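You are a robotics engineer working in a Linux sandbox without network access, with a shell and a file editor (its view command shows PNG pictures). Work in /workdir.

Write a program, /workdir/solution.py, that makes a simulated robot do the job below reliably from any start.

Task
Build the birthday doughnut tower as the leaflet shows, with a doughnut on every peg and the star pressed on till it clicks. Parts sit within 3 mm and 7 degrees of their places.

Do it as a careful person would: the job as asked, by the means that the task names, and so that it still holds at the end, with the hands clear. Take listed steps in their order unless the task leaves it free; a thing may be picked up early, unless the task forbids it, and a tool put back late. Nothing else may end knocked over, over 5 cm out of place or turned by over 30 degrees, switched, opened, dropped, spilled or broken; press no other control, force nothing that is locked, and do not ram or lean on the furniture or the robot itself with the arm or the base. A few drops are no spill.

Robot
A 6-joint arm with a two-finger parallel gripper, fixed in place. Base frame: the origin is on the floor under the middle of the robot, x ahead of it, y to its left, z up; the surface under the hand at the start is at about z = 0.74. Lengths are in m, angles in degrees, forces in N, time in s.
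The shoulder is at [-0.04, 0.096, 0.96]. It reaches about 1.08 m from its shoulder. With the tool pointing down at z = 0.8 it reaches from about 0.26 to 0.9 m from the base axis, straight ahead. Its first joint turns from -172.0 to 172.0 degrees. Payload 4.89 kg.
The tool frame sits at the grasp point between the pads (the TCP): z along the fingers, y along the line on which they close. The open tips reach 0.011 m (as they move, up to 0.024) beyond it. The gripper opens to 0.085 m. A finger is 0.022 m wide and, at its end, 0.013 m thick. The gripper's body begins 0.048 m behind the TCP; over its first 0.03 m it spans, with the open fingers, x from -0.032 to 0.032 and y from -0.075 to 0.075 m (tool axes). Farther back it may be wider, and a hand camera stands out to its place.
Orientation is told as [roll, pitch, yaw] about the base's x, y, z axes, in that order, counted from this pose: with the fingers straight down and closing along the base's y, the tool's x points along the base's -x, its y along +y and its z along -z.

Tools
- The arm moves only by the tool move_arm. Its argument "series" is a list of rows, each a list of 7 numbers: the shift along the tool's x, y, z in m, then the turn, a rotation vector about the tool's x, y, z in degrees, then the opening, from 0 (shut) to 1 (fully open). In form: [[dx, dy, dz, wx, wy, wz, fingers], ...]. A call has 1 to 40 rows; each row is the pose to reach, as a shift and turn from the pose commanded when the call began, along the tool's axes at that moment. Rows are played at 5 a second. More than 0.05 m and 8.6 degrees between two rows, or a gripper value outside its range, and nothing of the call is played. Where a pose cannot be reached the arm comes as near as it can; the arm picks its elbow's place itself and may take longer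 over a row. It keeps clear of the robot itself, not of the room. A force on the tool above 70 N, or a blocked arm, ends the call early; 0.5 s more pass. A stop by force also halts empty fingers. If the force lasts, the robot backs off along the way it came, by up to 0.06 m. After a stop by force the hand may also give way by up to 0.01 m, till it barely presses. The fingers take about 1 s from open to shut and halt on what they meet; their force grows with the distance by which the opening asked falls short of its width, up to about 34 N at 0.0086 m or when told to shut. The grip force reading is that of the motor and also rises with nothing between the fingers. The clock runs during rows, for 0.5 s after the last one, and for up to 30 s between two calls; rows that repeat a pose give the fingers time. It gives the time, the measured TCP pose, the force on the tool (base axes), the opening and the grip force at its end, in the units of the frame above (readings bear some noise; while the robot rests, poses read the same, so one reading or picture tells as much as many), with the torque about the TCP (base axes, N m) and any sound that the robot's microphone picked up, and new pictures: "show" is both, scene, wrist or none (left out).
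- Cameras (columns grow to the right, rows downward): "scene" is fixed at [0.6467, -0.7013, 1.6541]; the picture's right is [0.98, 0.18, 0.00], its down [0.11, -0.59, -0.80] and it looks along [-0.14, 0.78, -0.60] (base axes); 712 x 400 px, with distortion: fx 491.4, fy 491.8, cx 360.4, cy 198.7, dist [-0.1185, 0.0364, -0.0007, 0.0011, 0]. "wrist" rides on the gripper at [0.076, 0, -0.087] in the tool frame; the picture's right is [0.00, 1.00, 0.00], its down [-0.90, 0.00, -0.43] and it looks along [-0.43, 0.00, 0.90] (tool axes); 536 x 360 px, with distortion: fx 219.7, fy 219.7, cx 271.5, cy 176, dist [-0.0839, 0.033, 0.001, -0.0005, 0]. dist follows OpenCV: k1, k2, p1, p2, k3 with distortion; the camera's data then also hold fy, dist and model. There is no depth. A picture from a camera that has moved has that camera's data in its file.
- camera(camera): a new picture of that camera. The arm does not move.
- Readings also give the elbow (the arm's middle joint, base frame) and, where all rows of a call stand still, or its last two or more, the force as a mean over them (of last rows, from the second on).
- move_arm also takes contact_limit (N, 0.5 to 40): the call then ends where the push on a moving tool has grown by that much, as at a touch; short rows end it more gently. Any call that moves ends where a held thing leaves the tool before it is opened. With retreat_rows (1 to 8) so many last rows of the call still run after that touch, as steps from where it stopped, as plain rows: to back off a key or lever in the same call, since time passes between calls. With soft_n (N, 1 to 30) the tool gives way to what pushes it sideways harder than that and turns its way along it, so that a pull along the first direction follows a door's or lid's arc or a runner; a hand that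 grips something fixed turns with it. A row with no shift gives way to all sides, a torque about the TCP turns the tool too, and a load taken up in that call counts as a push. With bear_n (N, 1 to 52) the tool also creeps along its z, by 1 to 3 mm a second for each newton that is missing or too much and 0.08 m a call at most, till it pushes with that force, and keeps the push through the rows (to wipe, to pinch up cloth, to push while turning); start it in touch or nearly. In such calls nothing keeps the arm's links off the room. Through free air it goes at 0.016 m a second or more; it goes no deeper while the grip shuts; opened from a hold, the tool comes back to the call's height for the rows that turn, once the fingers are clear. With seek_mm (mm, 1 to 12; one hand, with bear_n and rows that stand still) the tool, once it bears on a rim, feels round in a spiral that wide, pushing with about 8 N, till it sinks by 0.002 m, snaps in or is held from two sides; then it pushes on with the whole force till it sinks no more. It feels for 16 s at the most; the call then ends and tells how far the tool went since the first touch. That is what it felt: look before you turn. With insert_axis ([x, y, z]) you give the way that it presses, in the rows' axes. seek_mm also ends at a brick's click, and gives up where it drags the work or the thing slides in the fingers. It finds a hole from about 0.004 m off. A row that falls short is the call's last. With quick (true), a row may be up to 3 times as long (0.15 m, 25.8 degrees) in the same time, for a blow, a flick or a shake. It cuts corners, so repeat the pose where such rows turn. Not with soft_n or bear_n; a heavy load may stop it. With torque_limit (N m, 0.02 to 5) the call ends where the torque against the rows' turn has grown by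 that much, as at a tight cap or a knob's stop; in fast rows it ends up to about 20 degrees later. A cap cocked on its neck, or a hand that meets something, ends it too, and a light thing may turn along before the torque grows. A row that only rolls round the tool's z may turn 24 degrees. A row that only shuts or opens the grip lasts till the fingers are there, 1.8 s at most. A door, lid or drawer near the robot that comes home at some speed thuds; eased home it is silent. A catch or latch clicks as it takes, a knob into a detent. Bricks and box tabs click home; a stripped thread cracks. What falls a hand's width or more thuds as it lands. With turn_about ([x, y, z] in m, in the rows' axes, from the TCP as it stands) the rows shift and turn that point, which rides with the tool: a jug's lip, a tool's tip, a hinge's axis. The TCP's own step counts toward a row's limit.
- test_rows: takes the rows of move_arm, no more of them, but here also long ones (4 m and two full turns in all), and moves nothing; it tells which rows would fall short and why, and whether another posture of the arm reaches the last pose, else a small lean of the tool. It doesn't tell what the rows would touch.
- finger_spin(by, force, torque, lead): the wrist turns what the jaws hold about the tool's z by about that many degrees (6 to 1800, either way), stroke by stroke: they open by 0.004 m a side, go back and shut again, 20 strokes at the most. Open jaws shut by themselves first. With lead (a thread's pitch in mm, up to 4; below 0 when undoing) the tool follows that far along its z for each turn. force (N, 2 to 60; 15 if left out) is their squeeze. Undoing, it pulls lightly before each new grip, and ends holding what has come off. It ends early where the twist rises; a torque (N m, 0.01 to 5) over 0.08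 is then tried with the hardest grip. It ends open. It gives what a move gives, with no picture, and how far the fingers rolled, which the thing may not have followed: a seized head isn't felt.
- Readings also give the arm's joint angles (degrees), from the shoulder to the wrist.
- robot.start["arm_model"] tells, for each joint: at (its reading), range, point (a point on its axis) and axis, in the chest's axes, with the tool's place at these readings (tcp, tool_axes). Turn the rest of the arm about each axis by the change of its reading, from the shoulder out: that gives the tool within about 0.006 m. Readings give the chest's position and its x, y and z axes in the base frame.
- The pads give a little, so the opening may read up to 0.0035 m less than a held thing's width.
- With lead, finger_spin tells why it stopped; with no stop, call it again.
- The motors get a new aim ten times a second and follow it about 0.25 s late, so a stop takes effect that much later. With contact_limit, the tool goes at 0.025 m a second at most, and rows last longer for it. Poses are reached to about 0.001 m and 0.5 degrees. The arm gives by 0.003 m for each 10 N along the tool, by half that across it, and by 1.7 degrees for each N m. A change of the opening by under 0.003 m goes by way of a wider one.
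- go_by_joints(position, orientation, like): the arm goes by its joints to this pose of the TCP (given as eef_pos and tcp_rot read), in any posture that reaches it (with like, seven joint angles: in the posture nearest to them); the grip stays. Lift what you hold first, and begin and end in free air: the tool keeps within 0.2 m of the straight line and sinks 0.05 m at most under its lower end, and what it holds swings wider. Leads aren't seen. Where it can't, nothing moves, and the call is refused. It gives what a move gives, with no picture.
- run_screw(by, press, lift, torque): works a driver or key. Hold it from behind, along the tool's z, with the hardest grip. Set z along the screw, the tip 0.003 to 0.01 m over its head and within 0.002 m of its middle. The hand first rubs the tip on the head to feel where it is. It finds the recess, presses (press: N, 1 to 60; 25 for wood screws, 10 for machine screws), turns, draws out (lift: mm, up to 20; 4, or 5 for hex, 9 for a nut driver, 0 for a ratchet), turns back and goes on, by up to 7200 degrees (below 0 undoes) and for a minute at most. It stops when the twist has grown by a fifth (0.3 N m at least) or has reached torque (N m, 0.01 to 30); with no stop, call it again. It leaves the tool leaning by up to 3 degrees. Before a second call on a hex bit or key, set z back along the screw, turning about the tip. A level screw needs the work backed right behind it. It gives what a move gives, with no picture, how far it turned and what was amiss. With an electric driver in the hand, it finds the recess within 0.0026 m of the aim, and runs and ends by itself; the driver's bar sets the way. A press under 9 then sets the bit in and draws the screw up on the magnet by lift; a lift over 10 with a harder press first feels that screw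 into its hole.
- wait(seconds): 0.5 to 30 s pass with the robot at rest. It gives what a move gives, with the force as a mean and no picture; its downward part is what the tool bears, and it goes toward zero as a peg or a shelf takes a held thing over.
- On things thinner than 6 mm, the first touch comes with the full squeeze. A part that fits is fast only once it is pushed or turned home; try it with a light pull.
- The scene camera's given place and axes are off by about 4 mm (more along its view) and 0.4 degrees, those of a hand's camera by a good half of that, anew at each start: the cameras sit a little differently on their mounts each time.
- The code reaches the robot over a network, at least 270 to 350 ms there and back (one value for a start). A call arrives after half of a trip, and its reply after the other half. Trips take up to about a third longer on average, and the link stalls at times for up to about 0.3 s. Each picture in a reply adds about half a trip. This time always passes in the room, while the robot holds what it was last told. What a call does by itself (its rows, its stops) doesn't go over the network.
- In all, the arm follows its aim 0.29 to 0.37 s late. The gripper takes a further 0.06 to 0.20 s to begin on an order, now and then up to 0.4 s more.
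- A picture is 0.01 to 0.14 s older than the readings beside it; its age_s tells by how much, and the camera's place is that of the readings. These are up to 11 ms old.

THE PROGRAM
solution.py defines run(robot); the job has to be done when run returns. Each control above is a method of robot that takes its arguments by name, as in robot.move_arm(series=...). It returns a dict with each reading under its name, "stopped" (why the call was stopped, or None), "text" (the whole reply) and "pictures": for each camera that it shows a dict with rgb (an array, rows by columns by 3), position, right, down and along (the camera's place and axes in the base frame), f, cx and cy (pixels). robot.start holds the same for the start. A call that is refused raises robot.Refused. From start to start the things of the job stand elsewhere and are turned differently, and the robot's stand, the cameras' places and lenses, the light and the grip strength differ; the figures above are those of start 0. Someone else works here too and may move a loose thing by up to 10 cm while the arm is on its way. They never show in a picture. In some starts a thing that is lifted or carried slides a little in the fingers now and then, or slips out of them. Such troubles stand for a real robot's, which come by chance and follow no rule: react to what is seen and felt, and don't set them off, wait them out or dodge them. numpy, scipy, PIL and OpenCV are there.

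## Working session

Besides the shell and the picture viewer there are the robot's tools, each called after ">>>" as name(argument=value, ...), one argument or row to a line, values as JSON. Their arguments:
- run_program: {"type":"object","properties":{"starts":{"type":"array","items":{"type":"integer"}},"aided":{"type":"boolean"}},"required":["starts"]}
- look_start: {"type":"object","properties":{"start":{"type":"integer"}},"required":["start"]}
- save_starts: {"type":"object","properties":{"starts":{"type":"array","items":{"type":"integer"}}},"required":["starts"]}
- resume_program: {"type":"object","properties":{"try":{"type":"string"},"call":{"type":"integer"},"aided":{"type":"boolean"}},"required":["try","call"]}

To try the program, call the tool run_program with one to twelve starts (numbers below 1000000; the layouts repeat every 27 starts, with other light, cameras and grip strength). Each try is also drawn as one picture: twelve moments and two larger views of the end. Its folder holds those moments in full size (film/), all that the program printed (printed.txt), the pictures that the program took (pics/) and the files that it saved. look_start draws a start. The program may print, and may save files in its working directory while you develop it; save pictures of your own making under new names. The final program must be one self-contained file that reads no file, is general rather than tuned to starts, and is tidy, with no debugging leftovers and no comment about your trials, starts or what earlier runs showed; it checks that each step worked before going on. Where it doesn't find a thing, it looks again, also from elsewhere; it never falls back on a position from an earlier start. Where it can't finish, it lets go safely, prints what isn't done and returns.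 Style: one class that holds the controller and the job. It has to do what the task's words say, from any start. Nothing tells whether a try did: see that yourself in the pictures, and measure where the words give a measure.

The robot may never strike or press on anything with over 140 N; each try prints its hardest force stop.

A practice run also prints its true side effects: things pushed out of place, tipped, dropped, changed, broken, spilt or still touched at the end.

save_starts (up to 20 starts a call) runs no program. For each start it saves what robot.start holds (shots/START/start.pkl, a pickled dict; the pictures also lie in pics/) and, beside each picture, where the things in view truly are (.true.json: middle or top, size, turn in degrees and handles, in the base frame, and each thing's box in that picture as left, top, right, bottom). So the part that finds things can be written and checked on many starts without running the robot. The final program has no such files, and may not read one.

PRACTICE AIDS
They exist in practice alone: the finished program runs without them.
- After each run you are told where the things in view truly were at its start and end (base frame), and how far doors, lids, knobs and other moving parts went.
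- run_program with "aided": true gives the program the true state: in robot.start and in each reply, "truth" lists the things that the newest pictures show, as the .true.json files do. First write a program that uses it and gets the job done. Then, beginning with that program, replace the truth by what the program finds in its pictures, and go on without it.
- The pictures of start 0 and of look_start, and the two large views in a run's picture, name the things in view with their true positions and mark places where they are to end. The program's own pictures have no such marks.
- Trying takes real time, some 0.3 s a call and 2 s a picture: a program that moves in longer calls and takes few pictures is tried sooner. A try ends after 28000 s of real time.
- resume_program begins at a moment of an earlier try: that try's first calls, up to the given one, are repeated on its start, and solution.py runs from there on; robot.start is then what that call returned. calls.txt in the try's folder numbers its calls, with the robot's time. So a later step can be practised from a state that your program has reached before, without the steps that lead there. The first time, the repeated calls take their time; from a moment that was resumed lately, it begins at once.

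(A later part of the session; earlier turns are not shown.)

>>> run_program(
  starts=[2706,2710,2712,2716,2723,2726,2702,2704,2709,2714,2718,2721],
  aided=true,
)

```text
start 2706: the program ran to its end; ended at 1695 s after 598 calls; force stops 0; side effects: none; picture: runs/021_start2706/film.png
truly, at the start (base frame, m): round tower base middle [0.393, 0.405, 0.758], turned -42.0 degrees; long pillar middle [0.692, 0.071, 0.783], turned -118.0 degrees; middle plate middle [0.651, 0.291, 0.762], turned -45.0 degrees; short pillar middle [0.487, 0.562, 0.761], turned 120.0 degrees; top plate middle [0.535, 0.183, 0.788], turned 41.0 degrees; chocolate doughnut middle [-0.029, 0.775, 0.751], turned 16.0 degrees; chocolate doughnut middle [0.194, 0.602, 0.755], turned 93.0 degrees; chocolate doughnut middle [0.084, 0.867, 0.751], turned 141.0 degrees; chocolate doughnut middle [0.351, 0.654, 0.755], turned -150.0 degrees; chocolate doughnut middle [0.194, 0.497, 0.755], turned -66.0 degrees; chocolate doughnut middle [0.386, 0.822, 0.751], turned 81.0 degrees; chocolate doughnut middle [0.09, 0.706, 0.755], turned -13.0 degrees; chocolate doughnut middle [0.177, 0.945, 0.751], turned 127.0 degrees; pink doughnut middle [0.037, 0.654, 0.755], turned 135.0 degrees; pink doughnut middle [0.192, 0.769, 0.755], turned 163.0 degrees; pink doughnut middle [0.329, 0.93, 0.751], turned 31.0 degrees
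truly, at the end (base frame, m): round tower base middle [0.393, 0.405, 0.758], turned -43.0 degrees; middle plate middle [0.393, 0.406, 0.821], turned -44.0 degrees; short pillar middle [0.393, 0.407, 0.851], turned 137.0 degrees; top plate middle [0.393, 0.407, 0.899], turned 48.0 degrees; chocolate doughnut middle [0.307, 0.436, 0.767], turned -48.0 degrees; chocolate doughnut middle [0.311, 0.368, 0.767], turned 41.0 degrees; chocolate doughnut middle [0.422, 0.491, 0.767], turned 90.0 degrees; chocolate doughnut middle [0.43, 0.325, 0.767], turned 164.0 degrees; chocolate doughnut middle [0.476, 0.375, 0.767], turned -173.0 degrees; chocolate doughnut middle [0.361, 0.323, 0.767], turned 20.0 degrees; chocolate doughnut middle [0.354, 0.487, 0.767], turned -55.0 degrees; chocolate doughnut middle [0.475, 0.443, 0.767], turned 166.0 degrees; pink doughnut middle [0.339, 0.405, 0.825], turned 96.0 degrees; pink doughnut middle [0.445, 0.409, 0.825], turned 135.0 degrees; pink doughnut middle [0.39, 0.459, 0.825], turned 44.0 degrees; pink doughnut middle [0.394, 0.354, 0.825], turned 127.0 degrees
Setback: the long pillar would not go into its place.
Setback: the pink slipped out of the fingers.
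The tower is built, and the star has clicked.

start 2710: the program ran to its end; ended at 1638 s after 557 calls; force stops 0; side effects: none; picture: runs/021_start2710/film.png
truly, at the start (base frame, m): round tower base middle [0.474, 0.417, 0.758], turned -45.0 degrees; long pillar middle [0.487, 0.178, 0.783], turned 118.0 degrees; middle plate middle [0.815, 0.267, 0.762], turned -51.0 degrees; short pillar middle [0.816, 0.092, 0.761], turned -1.0 degrees; top plate middle [0.589, 0.221, 0.788], turned -17.0 degrees; chocolate doughnut middle [0.161, 0.602, 0.755], turned -172.0 degrees; chocolate doughnut middle [0.265, 0.602, 0.755], turned 93.0 degrees; chocolate doughnut middle [0.213, 0.759, 0.755], turned -161.0 degrees; chocolate doughnut middle [0.602, 0.553, 0.751], turned 125.0 degrees; chocolate doughnut middle [0.265, 0.497, 0.755], turned -66.0 degrees; chocolate doughnut middle [0.265, 0.811, 0.755], turned 51.0 degrees; chocolate doughnut middle [0.062, 0.736, 0.751], turned 55.0 degrees; chocolate doughnut middle [0.164, 0.846, 0.751], turned -34.0 degrees; pink doughnut middle [0.108, 0.654, 0.755], turned 135.0 degrees; pink doughnut middle [0.317, 0.549, 0.755], turned 146.0 degrees; pink doughnut middle [0.364, 0.94, 0.751], turned -90.0 degrees
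truly, at the end (base frame, m): round tower base middle [0.433, 0.379, 0.758], turned -46.0 degrees; middle plate middle [0.434, 0.379, 0.821], turned -46.0 degrees; short pillar middle [0.433, 0.378, 0.851], turned 46.0 degrees; top plate middle [0.434, 0.378, 0.899], turned 47.0 degrees; chocolate doughnut middle [0.515, 0.343, 0.767], turned 129.0 degrees; chocolate doughnut middle [0.35, 0.413, 0.767], turned 56.0 degrees; chocolate doughnut middle [0.466, 0.295, 0.767], turned 179.0 degrees; chocolate doughnut middle [0.4, 0.462, 0.767], turned 136.0 degrees; chocolate doughnut middle [0.397, 0.295, 0.767], turned -47.0 degrees; chocolate doughnut middle [0.349, 0.345, 0.767], turned 30.0 degrees; chocolate doughnut middle [0.469, 0.461, 0.767], turned -32.0 degrees; chocolate doughnut middle [0.517, 0.412, 0.767], turned -36.0 degrees; pink doughnut middle [0.435, 0.432, 0.825], turned 71.0 degrees; pink doughnut middle [0.381, 0.38, 0.825], turned 66.0 degrees; pink doughnut middle [0.432, 0.325, 0.825], turned -73.0 degrees; pink doughnut middle [0.486, 0.378, 0.825], turned -113.0 degrees
Setback: the base and its pegs were not made out.
Setback: the short pillar slipped out of the fingers.
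Setback: the short pillar slipped out of the fingers.
The tower is built, and the star has clicked.

start 2712: the program ran to its end; ended at 1431 s after 488 calls; force stops 0; side effects: none; picture: runs/021_start2712/film.png
truly, at the start (base frame, m): round tower base middle [0.536, 0.35, 0.758], turned -46.0 degrees; long pillar middle [0.613, 0.531, 0.783], turned -81.0 degrees; middle plate middle [0.848, 0.192, 0.762], turned 57.0 degrees; short pillar middle [0.657, 0.505, 0.761], turned -41.0 degrees; top plate middle [0.707, 0.035, 0.788], turned 64.0 degrees; chocolate doughnut middle [0.231, 0.531, 0.755], turned -172.0 degrees; chocolate doughnut middle [0.336, 0.531, 0.755], turned 93.0 degrees; chocolate doughnut middle [0.106, 0.64, 0.751], turned -20.0 degrees; chocolate doughnut middle [0.493, 0.583, 0.755], turned -150.0 degrees; chocolate doughnut middle [0.336, 0.426, 0.755], turned -66.0 degrees; chocolate doughnut middle [0.305, 0.724, 0.755], turned 138.0 degrees; chocolate doughnut middle [0.46, 0.775, 0.751], turned 78.0 degrees; chocolate doughnut middle [0.254, 0.809, 0.751], turned 55.0 degrees; pink doughnut middle [0.388, 0.479, 0.755], turned 146.0 degrees; pink doughnut middle [0.336, 0.636, 0.755], turned -108.0 degrees; pink doughnut middle [0.441, 0.636, 0.755], turned 157.0 degrees
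truly, at the end (base frame, m): round tower base middle [0.536, 0.35, 0.758], turned -46.0 degrees; middle plate middle [0.536, 0.349, 0.821], turned 43.0 degrees; short pillar middle [0.536, 0.349, 0.851], turned -43.0 degrees; top plate middle [0.536, 0.349, 0.899], turned 48.0 degrees; chocolate doughnut middle [0.572, 0.43, 0.767], turned 128.0 degrees; chocolate doughnut middle [0.618, 0.313, 0.767], turned 29.0 degrees; chocolate doughnut middle [0.568, 0.265, 0.767], turned -89.0 degrees; chocolate doughnut middle [0.502, 0.432, 0.767], turned 161.0 degrees; chocolate doughnut middle [0.452, 0.317, 0.767], turned -43.0 degrees; chocolate doughnut middle [0.453, 0.385, 0.767], turned 132.0 degrees; chocolate doughnut middle [0.619, 0.382, 0.767], turned -40.0 degrees; chocolate doughnut middle [0.5, 0.266, 0.767], turned -21.0 degrees; pink doughnut middle [0.537, 0.402, 0.825], turned 9.0 degrees; pink doughnut middle [0.484, 0.35, 0.825], turned -173.0 degrees; pink doughnut middle [0.589, 0.347, 0.825], turned -137.0 degrees; pink doughnut middle [0.535, 0.296, 0.825], turned -172.0 degrees
Setback: the fingers did not get the chocolate.
The tower is built, and the star has clicked.

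start 2716: the program ran to its end; ended at 1355 s after 485 calls; force stops 0; side effects: none; picture: runs/021_start2716/film.png
truly, at the start (base frame, m): round tower base middle [0.5, 0.315, 0.758], turned -46.0 degrees; long pillar middle [0.617, 0.426, 0.783], turned -73.0 degrees; middle plate middle [0.789, 0.095, 0.762], turned -141.0 degrees; short pillar middle [0.673, 0.052, 0.77], turned -133.0 degrees; top plate middle [0.748, -0.06, 0.779], turned -174.0 degrees; chocolate doughnut middle [0.176, 0.496, 0.755], turned -172.0 degrees; chocolate doughnut middle [0.281, 0.496, 0.755], turned 93.0 degrees; chocolate doughnut middle [0.403, 0.873, 0.751], turned -90.0 degrees; chocolate doughnut middle [0.497, 0.644, 0.751], turned -135.0 degrees; chocolate doughnut middle [0.281, 0.391, 0.755], turned -66.0 degrees; chocolate doughnut middle [0.266, 0.679, 0.755], turned 42.0 degrees; chocolate doughnut middle [0.176, 0.6, 0.755], turned -13.0 degrees; chocolate doughnut middle [0.341, 0.607, 0.755], turned 105.0 degrees; pink doughnut middle [0.124, 0.548, 0.755], turned 135.0 degrees; pink doughnut middle [0.354, 0.443, 0.755], turned 128.0 degrees; pink doughnut middle [0.102, 0.631, 0.751], turned 37.0 degrees
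truly, at the end (base frame, m): round tower base middle [0.5, 0.315, 0.758], turned -46.0 degrees; middle plate middle [0.501, 0.315, 0.821], turned -137.0 degrees; short pillar middle [0.501, 0.315, 0.851], turned -48.0 degrees; top plate middle [0.501, 0.315, 0.899], turned -139.0 degrees; chocolate doughnut middle [0.536, 0.397, 0.767], turned 119.0 degrees; chocolate doughnut middle [0.418, 0.351, 0.767], turned 62.0 degrees; chocolate doughnut middle [0.584, 0.349, 0.767], turned 138.0 degrees; chocolate doughnut middle [0.416, 0.282, 0.767], turned 155.0 degrees; chocolate doughnut middle [0.464, 0.232, 0.767], turned -140.0 degrees; chocolate doughnut middle [0.467, 0.399, 0.767], turned -27.0 degrees; chocolate doughnut middle [0.533, 0.231, 0.767], turned -104.0 degrees; chocolate doughnut middle [0.582, 0.279, 0.767], turned 73.0 degrees; pink doughnut middle [0.553, 0.314, 0.825], turned 88.0 degrees; pink doughnut middle [0.447, 0.317, 0.825], turned 114.0 degrees; pink doughnut middle [0.502, 0.368, 0.825], turned 5.0 degrees; pink doughnut middle [0.499, 0.262, 0.825], turned -178.0 degrees
The tower is built, and the star has clicked.

start 2723: the program ran to its end; ended at 1452 s after 510 calls; force stops 0; side effects: none; picture: runs/021_start2723/film.png
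truly, at the start (base frame, m): round tower base middle [0.438, 0.453, 0.758], turned -45.0 degrees; long pillar middle [0.282, 0.382, 0.783], turned -95.0 degrees; middle plate middle [0.687, 0.326, 0.762], turned -45.0 degrees; short pillar middle [0.622, 0.465, 0.752], turned 74.0 degrees; top plate middle [0.73, 0.133, 0.779], turned -43.0 degrees; chocolate doughnut middle [0.139, 0.608, 0.755], turned -63.0 degrees; chocolate doughnut middle [0.339, 0.907, 0.751], turned 96.0 degrees; chocolate doughnut middle [0.177, 0.794, 0.755], turned -161.0 degrees; chocolate doughnut middle [0.387, 0.689, 0.755], turned -150.0 degrees; chocolate doughnut middle [0.23, 0.532, 0.755], turned -66.0 degrees; chocolate doughnut middle [0.125, 0.742, 0.755], turned -13.0 degrees; chocolate doughnut middle [0.282, 0.689, 0.755], turned -55.0 degrees; pink doughnut middle [0.073, 0.689, 0.755], turned 135.0 degrees; pink doughnut middle [0.282, 0.585, 0.755], turned 146.0 degrees; pink doughnut middle [0.23, 0.742, 0.755], turned -108.0 degrees; pink doughnut middle [0.334, 0.742, 0.755], turned 157.0 degrees
truly, at the end (base frame, m): round tower base middle [0.438, 0.453, 0.758], turned -45.0 degrees; middle plate middle [0.439, 0.452, 0.821], turned -45.0 degrees; short pillar middle [0.438, 0.452, 0.851], turned 45.0 degrees; top plate middle [0.437, 0.452, 0.899], turned -46.0 degrees; chocolate doughnut middle [0.403, 0.369, 0.767], turned -94.0 degrees; chocolate doughnut middle [0.355, 0.417, 0.767], turned 124.0 degrees; chocolate doughnut middle [0.473, 0.369, 0.767], turned 136.0 degrees; chocolate doughnut middle [0.472, 0.535, 0.767], turned 148.0 degrees; chocolate doughnut middle [0.354, 0.486, 0.767], turned -57.0 degrees; chocolate doughnut middle [0.522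, 0.486, 0.767], turned 9.0 degrees; chocolate doughnut middle [0.521, 0.417, 0.767], turned 10.0 degrees; chocolate doughnut middle [0.404, 0.535, 0.767], turned -101.0 degrees; pink doughnut middle [0.439, 0.399, 0.825], turned 73.0 degrees; pink doughnut middle [0.491, 0.452, 0.825], turned 70.0 degrees; pink doughnut middle [0.387, 0.452, 0.825], turned -170.0 degrees; pink doughnut middle [0.439, 0.505, 0.825], turned -170.0 degrees
Setback: the fingers met something on the way to the chocolate.
The tower is built, and the star has clicked.

start 2726: the program ran to its end; ended at 1613 s after 575 calls; force stops 1, the hardest at 86 N; side effects: none; picture: runs/021_start2726/film.png
truly, at the start (base frame, m): round tower base middle [0.526, 0.336, 0.758], turned -46.0 degrees; long pillar middle [0.643, 0.048, 0.792], turned -34.0 degrees; middle plate middle [0.797, 0.244, 0.762], turned -42.0 degrees; short pillar middle [0.623, 0.148, 0.77], turned -39.0 degrees; top plate middle [0.698, 0.125, 0.788], turned -23.0 degrees; chocolate doughnut middle [0.231, 0.531, 0.755], turned -172.0 degrees; chocolate doughnut middle [0.336, 0.531, 0.755], turned 93.0 degrees; chocolate doughnut middle [0.473, 0.619, 0.755], turned -51.0 degrees; chocolate doughnut middle [0.433, 0.797, 0.751], turned -172.0 degrees; chocolate doughnut middle [0.342, 0.411, 0.755], turned -135.0 degrees; chocolate doughnut middle [0.336, 0.905, 0.751], turned 64.0 degrees; chocolate doughnut middle [0.231, 0.636, 0.755], turned -13.0 degrees; chocolate doughnut middle [0.388, 0.583, 0.755], turned -55.0 degrees; pink doughnut middle [0.179, 0.583, 0.755], turned 135.0 degrees; pink doughnut middle [0.388, 0.479, 0.755], turned 146.0 degrees; pink doughnut middle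 [0.336, 0.636, 0.755], turned -108.0 degrees
truly, at the end (base frame, m): round tower base middle [0.578, 0.362, 0.758], turned -47.0 degrees; middle plate middle [0.579, 0.362, 0.821], turned -47.0 degrees; top plate middle [0.579, 0.361, 0.899], turned 46.0 degrees; chocolate doughnut middle [0.615, 0.442, 0.767], turned 123.0 degrees; chocolate doughnut middle [0.66, 0.324, 0.767], turned 24.0 degrees; chocolate doughnut middle [0.497, 0.399, 0.767], turned -53.0 degrees; chocolate doughnut middle [0.541, 0.28, 0.767], turned 126.0 degrees; chocolate doughnut middle [0.493, 0.33, 0.767], turned -153.0 degrees; chocolate doughnut middle [0.662, 0.393, 0.767], turned -71.0 degrees; chocolate doughnut middle [0.608, 0.277, 0.767], turned -70.0 degrees; chocolate doughnut middle [0.547, 0.446, 0.767], turned -100.0 degrees; pink doughnut middle [0.632, 0.359, 0.825], turned 92.0 degrees; pink doughnut middle [0.525, 0.364, 0.825], turned -173.0 degrees; pink doughnut middle [0.58, 0.415, 0.825], turned -77.0 degrees; pink doughnut middle [0.577, 0.308, 0.825], turned 35.0 degrees; white doughnut middle [0.578, 0.361, 0.889], turned -142.0 degrees
Setback: the base and its pegs were not made out.
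Setback: the long pillar slipped out of the fingers.
The tower is built, and the star has clicked.

start 2702: the program ran to its end; ended at 1576 s after 558 calls; force stops 0; side effects: none; picture: runs/021_start2702/film.png
truly, at the start (base frame, m): round tower base middle [0.58, 0.382, 0.758], turned -45.0 degrees; long pillar middle [0.738, 0.518, 0.783], turned 56.0 degrees; middle plate middle [0.838, 0.265, 0.762], turned -48.0 degrees; short pillar middle [0.604, 0.137, 0.752], turned 162.0 degrees; top plate middle [0.738, 0.073, 0.788], turned -160.0 degrees; chocolate doughnut middle [0.151, 0.733, 0.751], turned -123.0 degrees; chocolate doughnut middle [0.371, 0.566, 0.755], turned 93.0 degrees; chocolate doughnut middle [0.358, 0.711, 0.755], turned 162.0 degrees; chocolate doughnut middle [0.528, 0.619, 0.755], turned -150.0 degrees; chocolate doughnut middle [0.371, 0.462, 0.755], turned -66.0 degrees; chocolate doughnut middle [0.326, 0.879, 0.751], turned -32.0 degrees; chocolate doughnut middle [0.202, 0.798, 0.751], turned 34.0 degrees; chocolate doughnut middle [0.598, 0.798, 0.751], turned -5.0 degrees; pink doughnut middle [0.214, 0.619, 0.755], turned 135.0 degrees; pink doughnut middle [0.424, 0.514, 0.755], turned 146.0 degrees; pink doughnut middle [0.457, 0.864, 0.751], turned 150.0 degrees
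truly, at the end (base frame, m): round tower base middle [0.58, 0.382, 0.758], turned -45.0 degrees; middle plate middle [0.581, 0.381, 0.821], turned -47.0 degrees; top plate middle [0.58, 0.38, 0.899], turned -135.0 degrees; chocolate doughnut middle [0.662, 0.347, 0.767], turned -174.0 degrees; chocolate doughnut middle [0.614, 0.464, 0.767], turned 29.0 degrees; chocolate doughnut middle [0.545, 0.464, 0.767], turned 128.0 degrees; chocolate doughnut middle [0.615, 0.298, 0.767], turned 127.0 degrees; chocolate doughnut middle [0.497, 0.347, 0.767], turned -40.0 degrees; chocolate doughnut middle [0.497, 0.417, 0.767], turned -59.0 degrees; chocolate doughnut middle [0.545, 0.298, 0.767], turned -107.0 degrees; chocolate doughnut middle [0.663, 0.416, 0.767], turned -102.0 degrees; pink doughnut middle [0.632, 0.381, 0.825], turned 100.0 degrees; pink doughnut middle [0.527, 0.383, 0.825], turned -164.0 degrees; pink doughnut middle [0.578, 0.329, 0.825], turned 172.0 degrees; pink doughnut middle [0.581, 0.434, 0.825], turned -168.0 degrees; white doughnut middle [0.58, 0.381, 0.889], turned -143.0 degrees
Setback: the fingers did not get the chocolate.
The tower is built, and the star has clicked.

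start 2704: the program ran to its end; ended at 1433 s after 520 calls; force stops 0; side effects: none; picture: runs/021_start2704/film.png
truly, at the start (base frame, m): round tower base middle [0.425, 0.371, 0.758], turned -50.0 degrees; long pillar middle [0.573, 0.471, 0.783], turned -14.0 degrees; middle plate middle [0.717, 0.252, 0.762], turned 28.0 degrees; short pillar middle [0.41, 0.185, 0.752], turned -169.0 degrees; top plate middle [0.692, 0.045, 0.779], turned 73.0 degrees; chocolate doughnut middle [0.125, 0.566, 0.755], turned -172.0 degrees; chocolate doughnut middle [-0.017, 0.672, 0.751], turned -53.0 degrees; chocolate doughnut middle [0.226, 0.733, 0.755], turned 96.0 degrees; chocolate doughnut middle [0.154, 0.862, 0.751], turned 162.0 degrees; chocolate doughnut middle [0.23, 0.462, 0.755], turned -66.0 degrees; chocolate doughnut middle [0.463, 0.825, 0.751], turned 29.0 degrees; chocolate doughnut middle [0.125, 0.671, 0.755], turned -13.0 degrees; chocolate doughnut middle [0.282, 0.619, 0.755], turned -55.0 degrees; pink doughnut middle [0.073, 0.619, 0.755], turned 135.0 degrees; pink doughnut middle [0.282, 0.514, 0.755], turned 146.0 degrees; pink doughnut middle [0.491, 0.573, 0.751], turned 150.0 degrees
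truly, at the end (base frame, m): round tower base middle [0.446, 0.349, 0.758], turned -50.0 degrees; middle plate middle [0.446, 0.349, 0.821], turned 40.0 degrees; short pillar middle [0.446, 0.349, 0.851], turned -50.0 degrees; top plate middle [0.445, 0.349, 0.899], turned 130.0 degrees; chocolate doughnut middle [0.525, 0.308, 0.767], turned 119.0 degrees; chocolate doughnut middle [0.487, 0.429, 0.767], turned -123.0 degrees; chocolate doughnut middle [0.473, 0.264, 0.767], turned 36.0 degrees; chocolate doughnut middle [0.36, 0.321, 0.767], turned -180.0 degrees; chocolate doughnut middle [0.404, 0.269, 0.767], turned -133.0 degrees; chocolate doughnut middle [0.532, 0.376, 0.767], turned 133.0 degrees; chocolate doughnut middle [0.366, 0.392, 0.767], turned -45.0 degrees; chocolate doughnut middle [0.419, 0.435, 0.767], turned -74.0 degrees; pink doughnut middle [0.498, 0.344, 0.825], turned 58.0 degrees; pink doughnut middle [0.394, 0.355, 0.825], turned 65.0 degrees; pink doughnut middle [0.451, 0.402, 0.825], turned -175.0 degrees; pink doughnut middle [0.441, 0.297, 0.825], turned -2.0 degrees
Setback: the base and its pegs were not made out.
The tower is built, and the star has clicked.

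start 2709: the program ran to its end; ended at 1334 s after 472 calls; force stops 0; side effects: none; picture: runs/021_start2709/film.png
truly, at the start (base frame, m): round tower base middle [0.544, 0.342, 0.758], turned -134.0 degrees; long pillar middle [0.762, 0.154, 0.792], turned 158.0 degrees; middle plate middle [0.944, 0.229, 0.762], turned -59.0 degrees; short pillar middle [0.628, 0.112, 0.761], turned -152.0 degrees; top plate middle [0.815, 0.062, 0.788], turned -120.0 degrees; chocolate doughnut middle [0.267, 0.566, 0.755], turned -172.0 degrees; chocolate doughnut middle [0.57, 0.843, 0.751], turned -77.0 degrees; chocolate doughnut middle [0.45, 0.93, 0.751], turned 132.0 degrees; chocolate doughnut middle [0.697, 0.461, 0.751], turned 116.0 degrees; chocolate doughnut middle [0.13, 0.68, 0.751], turned 176.0 degrees; chocolate doughnut middle [0.18, 0.786, 0.751], turned 21.0 degrees; chocolate doughnut middle [0.407, 0.589, 0.755], turned 164.0 degrees; chocolate doughnut middle [0.29, 0.9, 0.751], turned 43.0 degrees; pink doughnut middle [0.214, 0.619, 0.755], turned 135.0 degrees; pink doughnut middle [0.368, 0.45, 0.755], turned -31.0 degrees; pink doughnut middle [0.341, 0.717, 0.755], turned 38.0 degrees
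truly, at the end (base frame, m): round tower base middle [0.544, 0.342, 0.758], turned -134.0 degrees; middle plate middle [0.544, 0.341, 0.821], turned -44.0 degrees; top plate middle [0.544, 0.341, 0.899], turned -133.0 degrees; chocolate doughnut middle [0.511, 0.257, 0.767], turned 111.0 degrees; chocolate doughnut middle [0.462, 0.304, 0.767], turned 180.0 degrees; chocolate doughnut middle [0.625, 0.378, 0.767], turned -3.0 degrees; chocolate doughnut middle [0.58, 0.258, 0.767], turned 94.0 degrees; chocolate doughnut middle [0.461, 0.373, 0.767], turned 131.0 degrees; chocolate doughnut middle [0.628, 0.307, 0.767], turned -59.0 degrees; chocolate doughnut middle [0.576, 0.425, 0.767], turned 146.0 degrees; chocolate doughnut middle [0.508, 0.423, 0.767], turned -30.0 degrees; pink doughnut middle [0.598, 0.341, 0.825], turned 85.0 degrees; pink doughnut middle [0.492, 0.34, 0.825], turned -79.0 degrees; pink doughnut middle [0.543, 0.394, 0.825], turned 63.0 degrees; pink doughnut middle [0.545, 0.288, 0.825], turned -162.0 degrees; white doughnut middle [0.544, 0.34, 0.889], turned -139.0 degrees
The tower is built, and the star has clicked.

start 2714: the program ran to its end; ended at 1428 s after 510 calls; force stops 0; side effects: none; picture: runs/021_start2714/film.png
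truly, at the start (base frame, m): round tower base middle [0.454, 0.411, 0.758], turned -46.0 degrees; long pillar middle [0.736, 0.062, 0.783], turned -108.0 degrees; middle plate middle [0.775, 0.247, 0.762], turned 45.0 degrees; short pillar middle [0.678, 0.477, 0.761], turned -144.0 degrees; top plate middle [0.641, 0.076, 0.788], turned 134.0 degrees; chocolate doughnut middle [0.161, 0.602, 0.755], turned -172.0 degrees; chocolate doughnut middle [0.265, 0.602, 0.755], turned 93.0 degrees; chocolate doughnut middle [0.213, 0.759, 0.755], turned -161.0 degrees; chocolate doughnut middle [0.422, 0.654, 0.755], turned -150.0 degrees; chocolate doughnut middle [0.322, 0.532, 0.755], turned -142.0 degrees; chocolate doughnut middle [0.265, 0.811, 0.755], turned 51.0 degrees; chocolate doughnut middle [0.067, 0.81, 0.751], turned -144.0 degrees; pink doughnut middle [0.108, 0.654, 0.755], turned 135.0 degrees; pink doughnut middle [0.225, 0.929, 0.751], turned -47.0 degrees; pink doughnut middle [0.352, 0.869, 0.751], turned 10.0 degrees; pink doughnut middle [0.37, 0.706, 0.755], turned 157.0 degrees
truly, at the end (base frame, m): round tower base middle [0.454, 0.411, 0.758], turned -46.0 degrees; middle plate middle [0.454, 0.411, 0.821], turned 43.0 degrees; short pillar middle [0.454, 0.41, 0.851], turned -136.0 degrees; top plate middle [0.454, 0.41, 0.899], turned 136.0 degrees; chocolate doughnut middle [0.536, 0.375, 0.767], turned 119.0 degrees; chocolate doughnut middle [0.372, 0.446, 0.767], turned 43.0 degrees; chocolate doughnut middle [0.487, 0.326, 0.767], turned -141.0 degrees; chocolate doughnut middle [0.42, 0.494, 0.767], turned 154.0 degrees; chocolate doughnut middle [0.371, 0.378, 0.767], turned 122.0 degrees; chocolate doughnut middle [0.418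, 0.327, 0.767], turned 38.0 degrees; chocolate doughnut middle [0.49, 0.492, 0.767], turned 137.0 degrees; chocolate doughnut middle [0.537, 0.443, 0.767], turned -127.0 degrees; pink doughnut middle [0.401, 0.411, 0.825], turned 92.0 degrees; pink doughnut middle [0.453, 0.358, 0.825], turned -40.0 degrees; pink doughnut middle [0.457, 0.464, 0.825], turned 31.0 degrees; pink doughnut middle [0.508, 0.409, 0.825], turned 132.0 degrees
The tower is built, and the star has clicked.

start 2718: the program ran to its end; ended at 1380 s after 473 calls; force stops 0; side effects: none; picture: runs/021_start2718/film.png
truly, at the start (base frame, m): round tower base middle [0.362, 0.446, 0.758], turned -48.0 degrees; long pillar middle [0.502, 0.188, 0.792], turned -92.0 degrees; middle plate middle [0.703, 0.243, 0.762], turned -132.0 degrees; short pillar middle [0.596, 0.435, 0.77], turned 148.0 degrees; top plate middle [0.571, 0.084, 0.782], turned 12.0 degrees; chocolate doughnut middle [0.054, 0.637, 0.755], turned -172.0 degrees; chocolate doughnut middle [-0.044, 0.852, 0.751], turned 118.0 degrees; chocolate doughnut middle [0.366, 0.883, 0.751], turned -76.0 degrees; chocolate doughnut middle [0.316, 0.689, 0.755], turned -150.0 degrees; chocolate doughnut middle [0.057, 0.766, 0.755], turned -17.0 degrees; chocolate doughnut middle [-0.119, 0.746, 0.751], turned 31.0 degrees; chocolate doughnut middle [0.1, 0.961, 0.751], turned -37.0 degrees; chocolate doughnut middle [0.211, 0.689, 0.755], turned -55.0 degrees; pink doughnut middle [0.002, 0.689, 0.755], turned 135.0 degrees; pink doughnut middle [0.252, 0.607, 0.755], turned 180.0 degrees; pink doughnut middle [0.159, 0.742, 0.755], turned -108.0 degrees
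truly, at the end (base frame, m): round tower base middle [0.362, 0.446, 0.758], turned -48.0 degrees; middle plate middle [0.362, 0.447, 0.821], turned -139.0 degrees; short pillar middle [0.362, 0.447, 0.851], turned 133.0 degrees; top plate middle [0.362, 0.447, 0.899], turned 44.0 degrees; chocolate doughnut middle [0.277, 0.417, 0.767], turned 144.0 degrees; chocolate doughnut middle [0.4, 0.528, 0.767], turned 37.0 degrees; chocolate doughnut middle [0.323, 0.366, 0.767], turned -146.0 degrees; chocolate doughnut middle [0.331, 0.531, 0.767], turned 176.0 degrees; chocolate doughnut middle [0.392, 0.361, 0.767], turned -32.0 degrees; chocolate doughnut middle [0.281, 0.485, 0.767], turned -19.0 degrees; chocolate doughnut middle [0.447, 0.477, 0.767], turned -6.0 degrees; chocolate doughnut middle [0.443, 0.408, 0.767], turned -116.0 degrees; pink doughnut middle [0.309, 0.451, 0.825], turned 91.0 degrees; pink doughnut middle [0.366, 0.5, 0.825], turned 162.0 degrees; pink doughnut middle [0.415, 0.444, 0.825], turned 180.0 degrees; pink doughnut middle [0.359, 0.393, 0.825], turned 172.0 degrees
The tower is built, and the star has clicked.

start 2721: the program ran to its end; ended at 1379 s after 484 calls; force stops 0; side effects: none; picture: runs/021_start2721/film.png
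truly, at the start (base frame, m): round tower base middle [0.474, 0.488, 0.758], turned -45.0 degrees; long pillar middle [0.526, 0.296, 0.792], turned 31.0 degrees; middle plate middle [0.736, 0.37, 0.762], turned -44.0 degrees; short pillar middle [0.67, 0.533, 0.761], turned -102.0 degrees; top plate middle [0.675, 0.122, 0.783], turned -46.0 degrees; chocolate doughnut middle [0.161, 0.672, 0.755], turned -172.0 degrees; chocolate doughnut middle [0.178, 0.959, 0.751], turned 175.0 degrees; chocolate doughnut middle [0.258, 0.818, 0.755], turned 87.0 degrees; chocolate doughnut middle [0.579, 0.63, 0.751], turned 143.0 degrees; chocolate doughnut middle [0.433, 0.726, 0.755], turned -54.0 degrees; chocolate doughnut middle [0.399, 0.929, 0.751], turned 105.0 degrees; chocolate doughnut middle [0.161, 0.777, 0.755], turned -13.0 degrees; chocolate doughnut middle [0.317, 0.725, 0.755], turned -55.0 degrees; pink doughnut middle [0.108, 0.725, 0.755], turned 135.0 degrees; pink doughnut middle [0.317, 0.62, 0.755], turned 146.0 degrees; pink doughnut middle [0.087, 0.86, 0.751], turned -70.0 degrees
truly, at the end (base frame, m): round tower base middle [0.474, 0.488, 0.758], turned -45.0 degrees; middle plate middle [0.474, 0.488, 0.821], turned -46.0 degrees; short pillar middle [0.473, 0.488, 0.851], turned -44.0 degrees; top plate middle [0.473, 0.488, 0.899], turned -43.0 degrees; chocolate doughnut middle [0.438, 0.571, 0.767], turned 141.0 degrees; chocolate doughnut middle [0.39, 0.453, 0.767], turned -171.0 degrees; chocolate doughnut middle [0.507, 0.571, 0.767], turned 44.0 degrees; chocolate doughnut middle [0.508, 0.404, 0.767], turned 127.0 degrees; chocolate doughnut middle [0.558, 0.451, 0.767], turned -102.0 degrees; chocolate doughnut middle [0.557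, 0.521, 0.767], turned 160.0 degrees; chocolate doughnut middle [0.438, 0.405, 0.767], turned -70.0 degrees; chocolate doughnut middle [0.39, 0.523, 0.767], turned -66.0 degrees; pink doughnut middle [0.42, 0.488, 0.825], turned 87.0 degrees; pink doughnut middle [0.527, 0.488, 0.825], turned 63.0 degrees; pink doughnut middle [0.472, 0.435, 0.825], turned -70.0 degrees; pink doughnut middle [0.474, 0.542, 0.825], turned -176.0 degrees
Setback: the middle plate slipped out of the fingers.
The tower is built, and the star has clicked.
```

```bash
cd /workdir; python t29.py 021; grep -n -B14 -A10 "STOPPED" runs/021_start2726/dev.txt | cut -c1-220; echo; sed -n 1,50p runs/021_start2706/dev.txt | cut -c1-200
```

```text
chocolate 101 with truth 101
   tool belief [0.05 0.03]±[0.33 0.33] seen [-0.38 -0.13]±[0.59 0.72] true-goal [-0.36 -0.04]±[0.74 0.48] true-belief [-0.41 -0.06]±[0.65 0.34] seen-true [-0.02 -0.09]±[0.64 0.69] baseerr [-0.15 -0.11]±[0.66 0.8 ]
   world belief [0.01 0.03]±[0.34 0.33] seen [-0.28 -0.31]±[0.69 0.61] true-goal [-0.2  -0.16]±[0.67 0.62] true-belief [-0.21 -0.2 ]±[0.56 0.56] seen-true [-0.08 -0.14]±[0.6 0.7] baseerr [-0.19 -0.26]±[0.45 0.89]
   true radial (vs rounded base) [1.1  1.91 2.6  2.69] seen radial [0.85 1.5  2.34 2.52]
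pink 54 with truth 46
   tool belief [0.05 0.03]±[0.36 0.42] seen [-0.14  0.03]±[0.7  0.81] true-goal [0.17 0.04]±[0.82 0.52] true-belief [ 0.1  -0.01]±[0.71 0.34] seen-true [-0.29 -0.04]±[0.76 0.68] baseerr [-0.29 -0.09]±[0.7  0.68]
   world belief [0.05 0.07]±[0.36 0.41] seen [-0.12 -0.15]±[0.67 0.83] true-goal [0.04 0.1 ]±[0.73 0.64] true-belief [0.01 0.01]±[0.59 0.53] seen-true [-0.15 -0.25]±[0.58 0.84] baseerr [-0.16 -0.37]±[0.44 0.83]
   true radial (vs rounded base) [1.05 2.   2.3  2.4 ] seen radial [0.76 1.68 2.13 2.3 ]
white 24 with truth 0
   tool belief [0.07 0.03]±[0.34 0.38] seen [-0.36 -0.01]±[0.56 0.59] true-goal [nan nan]±[nan nan] true-belief [nan nan]±[nan nan] seen-true [nan nan]±[nan nan] baseerr [-0.27 -0.18]±[0.6  0.77]
   world belief [0.05 0.06]±[0.33 0.39] seen [-0.31 -0.24]±[0.67 0.43] true-goal [nan nan]±[nan nan] true-belief [nan nan]±[nan nan] seen-true [nan nan]±[nan nan] baseerr [-0.18 -0.31]±[0.45 0.85]
   true radial (vs rounded base) [nan nan nan nan] seen radial [0.81 1.28 1.54 1.58]
4- 52   170   63     top plate [698.7 124.6 793.8] tilt 0 score 0.96 ERR [ 0.7 -0.4  1.3] tilt 0/0
5- 52   170   63     long pillar [643.9  47.4 782.5] tilt 0 score 0.68 ERR [ 0.9 -0.6  1. ] tilt 0/0 yaw -0.2
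6- 52   170   63     short pillar [623.7 147.5 766.5] tilt 0 score 0.77 ERR [ 0.7 -0.5  1. ] tilt 0/0 yaw 0.1
7- 52   170   63     star [606.8  94.3 785.1] tilt 0 score 0.70 
8- 52   170   63 room 6 mount [ 1.3 -1.3 -0.7] [-0.1  0.3 -0.2] [578.5 361.7 739.9] 132.9 ERR [ 0.5 -0.3 -0.1] tilt 0/0 yaw -0.1
9- 58   222   69 stock [54, 56, 58] [643.9  47.4] lacking {}
10- 58   222   69     top plate [698.6 124.6 793.3] tilt 0 score 0.93 ERR [ 0.6 -0.4  0.8] tilt 0/0
11- 58   222   69     long pillar [643.8  47.4 782.3] tilt 0 score 0.75 ERR [ 0.8 -0.6  0.8] tilt 0/0 yaw -0.3
12- 58   222   69     short pillar [623.6 147.7 766. ] tilt 0 score 0.88 ERR [ 0.6 -0.3  0.5] tilt 0/0 yaw -0.3
13- 58   222   69     star [606.8  94.2 785.3] tilt 0 score 0.78 
14- 58   222   69 plan long pillar [643.8  47.4 782.3] cost 0.0+0.1+0.1 w 24/40/33 tilts 0 0 tcp [ 0.   0.  48.2]
15- 61   238   70   standoff score 0.75 [-0.2  0.1  0.3] ERR [ 0.6 -0.5  1.2] tilt 0/0 yaw -0.1
16- 65   246   70   grip w 24.2 d [ 0.  -0.  -0.3] [-0.  -0.3  0. ] score 0.38 ERR [-1.   0.1  0.1] tilt 0/0 yaw -0.4
17- 66   254   70 HEARD thud
18: 66   254   70 STOPPED stopped in row 28: the force on the tool passed its limit at 86 N (the readings are from after the stop); the commanded pose is now the measured one [-1.0, -0.9, 6.0]
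19- 66   254   70 PRINT Setback: the long pillar slipped out of the fingers. (last fit 0.38 [-0.1 -0.1  1.5])
20- 72   276   74 stock [68, 70, 72] [583.  364.9] lacking {}
21- 72   276   74     long pillar [578.7 361.5 789. ] tilt 0 score 0.74 ERR [ 0.7 -0.5  0.5] tilt 0/0 yaw 0.3
22- 72   276   74   sits True long pillar 0 [-0.2 -0.   0.1] tilt 0 yaw 1.3 score 0.74 ERR [ 0.7 -0.5  0.5] tilt 0/0 yaw 0.3
23- 78   297   75   tower True score 0.90 [-0.1  0. ]
24- 78   297   75   tower True score 0.92 [ 0.2 -0.1]
25- 78   297   75   sits True long pillar 0 [-0.4 -0.   0.5] tilt 0 yaw 0.7 score 0.77 ERR [ 0.8 -0.6  0.9] tilt 0/0 yaw -0.3
26- 84   317   76 stock [80, 82, 84] [342.2 410.1] lacking {}
27- 84   317   76     pink [389.  478.1 756.3] tilt 0 score 0.86 ERR [ 1.  -0.9  1. ] tilt 0/0
28- 84   317   76     white [284.3 478.2 756.7] tilt 0 score 0.81 

 26    83   61 stock [4, 6, 8, 10, 12, 14, 16, 18, 20, 22, 24, 26] [413.5 421.3] lacking {}
 26    83   61     middle plate [650.9 291.8 756.5] tilt 0 score 0.88 ERR [-0.1  0.8  1.5] tilt 0/0 yaw -0.0
 26    83   61     white [141.2 551.2 755.7] tilt 5 score 0.78 
 26    83   61     top plate [535.1 184.4 793.9] tilt 0 score 0.90 ERR [0.1 1.4 1.4] tilt 0/0
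 26    83   61     long pillar [691.4  71.8 774.5] tilt 0 score 0.68 ERR [-0.6  0.8  2. ] tilt 0/0 yaw 0.5
 26    83   61     star [426.6 198.2 786.2] tilt 0 score 0.76 
 26    83   61     short pillar [486.1 563.2 758.8] tilt 0 score 0.75 ERR [-0.9  1.2  2.3] tilt 0/0 yaw 0.9
 26    83   61 room 7 mount [3.9 1.8 2. ] [-0.1 -0.1  0.2] [392.5 406.6 741.2] 137.5 ERR [-0.5  1.6  1.2] tilt 0/0 yaw -0.5
 32   134   62 stock [28, 30, 32] [691.4  71.8] lacking {}
 32   134   62     long pillar [691.6  71.7 774.4] tilt 0 score 0.78 ERR [-0.4  0.7  1.9] tilt 0/0 yaw -1.3
 32   134   63 plan long pillar [691.6  71.7 774.4] cost 0.0+0.1+0.0 w 24/40/33 tilts 0 0 tcp [ 0.   0.  48.2]
 35   144   63   standoff score 0.70 [0.3 0.2 0.2] ERR [-0.   1.   2.1] tilt 0/0 yaw -0.3
 39   153   63   grip w 23.9 d [-0.  -0.  -0.3] [-0.1 -0.2  0. ] score 0.41 ERR [ 1.   0.4 -2. ] tilt 0/0 yaw -0.2
 41   162   63   grip w 23.9 d [-0.   0.  -1.3] [0.  0.1 0. ] score 0.45 ERR [ 1.8  0.3 -3.2] tilt 0/1 yaw 0.5
 41   162   64   tower True score 0.93 [0.3 0. ]
 43   166   64   lower 3 N: 14.1 [-0.2  0.3] [0.1, -0.2, -1.1]
 44   167   64   lower 6 N: 13.3 [-0.3  0.1] [0.4, -1.2, -0.6]
 51   191   64   LOCATE score 0.96 [-0.  -0.3] [0. 0.] ERR [-0.5  1.6  1.2] tilt 0/0 yaw -0.5
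 53   200   65   grip w 23.9 d [-0.   0.   2.9] [ 0.1  0.2 -0. ] score 0.55 ERR [ 1.1 -0.5 -2.6] tilt 0/1 yaw 0.2
 53   200   65   tower True score 0.93 [0.2 0.1]
 55   204   65   lower 3 N: 14.2 [0.1 0.1] [-0.3, 0.7, -0.2]
 56   205   65   lower 6 N: 12.4 [-0.5 -0.6] [-0.4, -1.0, -0.2]
 63   229   65   LOCATE score 0.96 [-0.1 -0.2] [0. 0.] ERR [-0.5  1.6  1.2] tilt 0/0 yaw -0.5
 63   229   65 PRINT Setback: the long pillar would not go into its place. (last fit 0.96 [-0.1 -0.2  0. ])
 66   240   66   grip w 23.9 d [-0.  -0.   0.8] [ 0.  -0.1  0. ] score 0.45 ERR [ 1.4  0.2 -1.8] tilt 0/0 yaw 0.3
 68   244   66   lower 3 N: 9.9 [ 0.6 -0.1] [1.4, -0.7, 0.3]
 77   271   68 stock [73, 75, 77] [656.9  57. ] lacking {}
 77   271   68     long pillar [657.2  57.7 774.4] tilt 0 score 0.77 ERR [-0.8  0.7  1.9] tilt 0/0 yaw -1.9
 77   271   68 plan long pillar [657.2  57.7 774.4] cost 0.0+0.2+0.0 w 24/40/33 tilts 0 0 tcp [ 0.   0.  48.2]
 80   280   68   standoff score 0.71 [0.2 0.4 0.2] ERR [-0.6  1.1  2.1] tilt 0/0 yaw -0.6
 84   288   68   grip w 23.8 d [ 0.   0.  -0.7] [ 0.1 -0.1 -0. ] score 0.40 ERR [-0.5  0.3 -2. ] tilt 0/0 yaw 0.1
 86   297   68   grip w 23.8 d [ 0. -0. -0.] [ 0.1 -0.1 -0. ] score 0.49 ERR [-0.5  0.6 -1.7] tilt 0/0 yaw 0.3
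 86   297   68   tower True score 0.92 [0.2 0.1]
 88   301   69   lower 3 N: 12.1 [0. 0.] [0.9, -0.8, 0.5]
 89   303   69   lower 6 N: 0.8 [ 0.6 -0.3] [0.0, -0.9, 0.6]
 90   305   69   lower 15 N: 0.7 [ 0.6 -0.3] [-1.6, -2.3, 12.3]
 94   312   69   sits True long pillar 0 [0.5 0.5 1.9] tilt 0 yaw -0.1 score 0.73 ERR [-1.2  0.5  3.6] tilt 0/0 yaw 0.4
100   334   69   tower True score 0.93 [ 0.1 -0.5]
100   334   69   tower True score 0.92 [0.1 0.2]
100   334   69   sits True long pillar 0 [ 0.3 -0.1  0.3] tilt 0 yaw -0.6 score 0.77 ERR [-0.7  0.8  2. ] tilt 0/0 yaw -0.1
106   353   71 stock [102, 104, 106] [194.  498.5] lacking {}
106   353   71     white [142.2 551.  758.2] tilt 0 score 0.78 
106   353   71     chocolate [194.2 498.4 757.3] tilt 0 score 0.77 ERR [0.2 1.4 1.9] tilt 0/0
106   353   71     chocolate [194.6 603.1 757.6] tilt 0 score 0.77 ERR [0.6 1.1 2.2] tilt 0/0
106   353   71 plan chocolate [194.2 498.4 757.3] cost 0.0+0.3+0.0 w 55/71/64 tilts 0 0 tcp [ 0.   0.  24.7]
109   363   71   standoff score 0.86 [-0.4  0.1 -0.8] ERR [-0.1  1.5  1.1] tilt 0/0
113   372   72   grip w 55.1 d [-0.1 -0.  -0.4] [ 0.   0.2 -0. ] score 0.16 ERR [-1.5 -0.3 -2.1] tilt 0/0
115   381   72   grip w 55.1 d [ 0.  -0.   0.6] [-0.  -0.2  0. ] score 0.15 ERR [-1.5 -0.2 -1.4] tilt 0/1
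115   381   72   tower True score 0.70 [0.5 0.2]
117   386   72   lower 3 N: 0.0 [-0.5  0.5] [-0.4, -1.0, 1.3]/workdir/t29.py:32: RuntimeWarning: Mean of empty slice
  f=lambda x:'%s±%s'%(np.nanmean(x,0),np.nanstd(x,0))
numpy/lib/_nanfunctions_impl.py:2015: RuntimeWarning: Degrees of freedom <= 0 for slice.
  var = nanvar(a, axis=axis, dtype=dtype, out=out, ddof=ddof,
numpy/lib/_nanfunctions_impl.py:1406: RuntimeWarning: All-NaN slice encountered
  return _nanquantile_unchecked(
```

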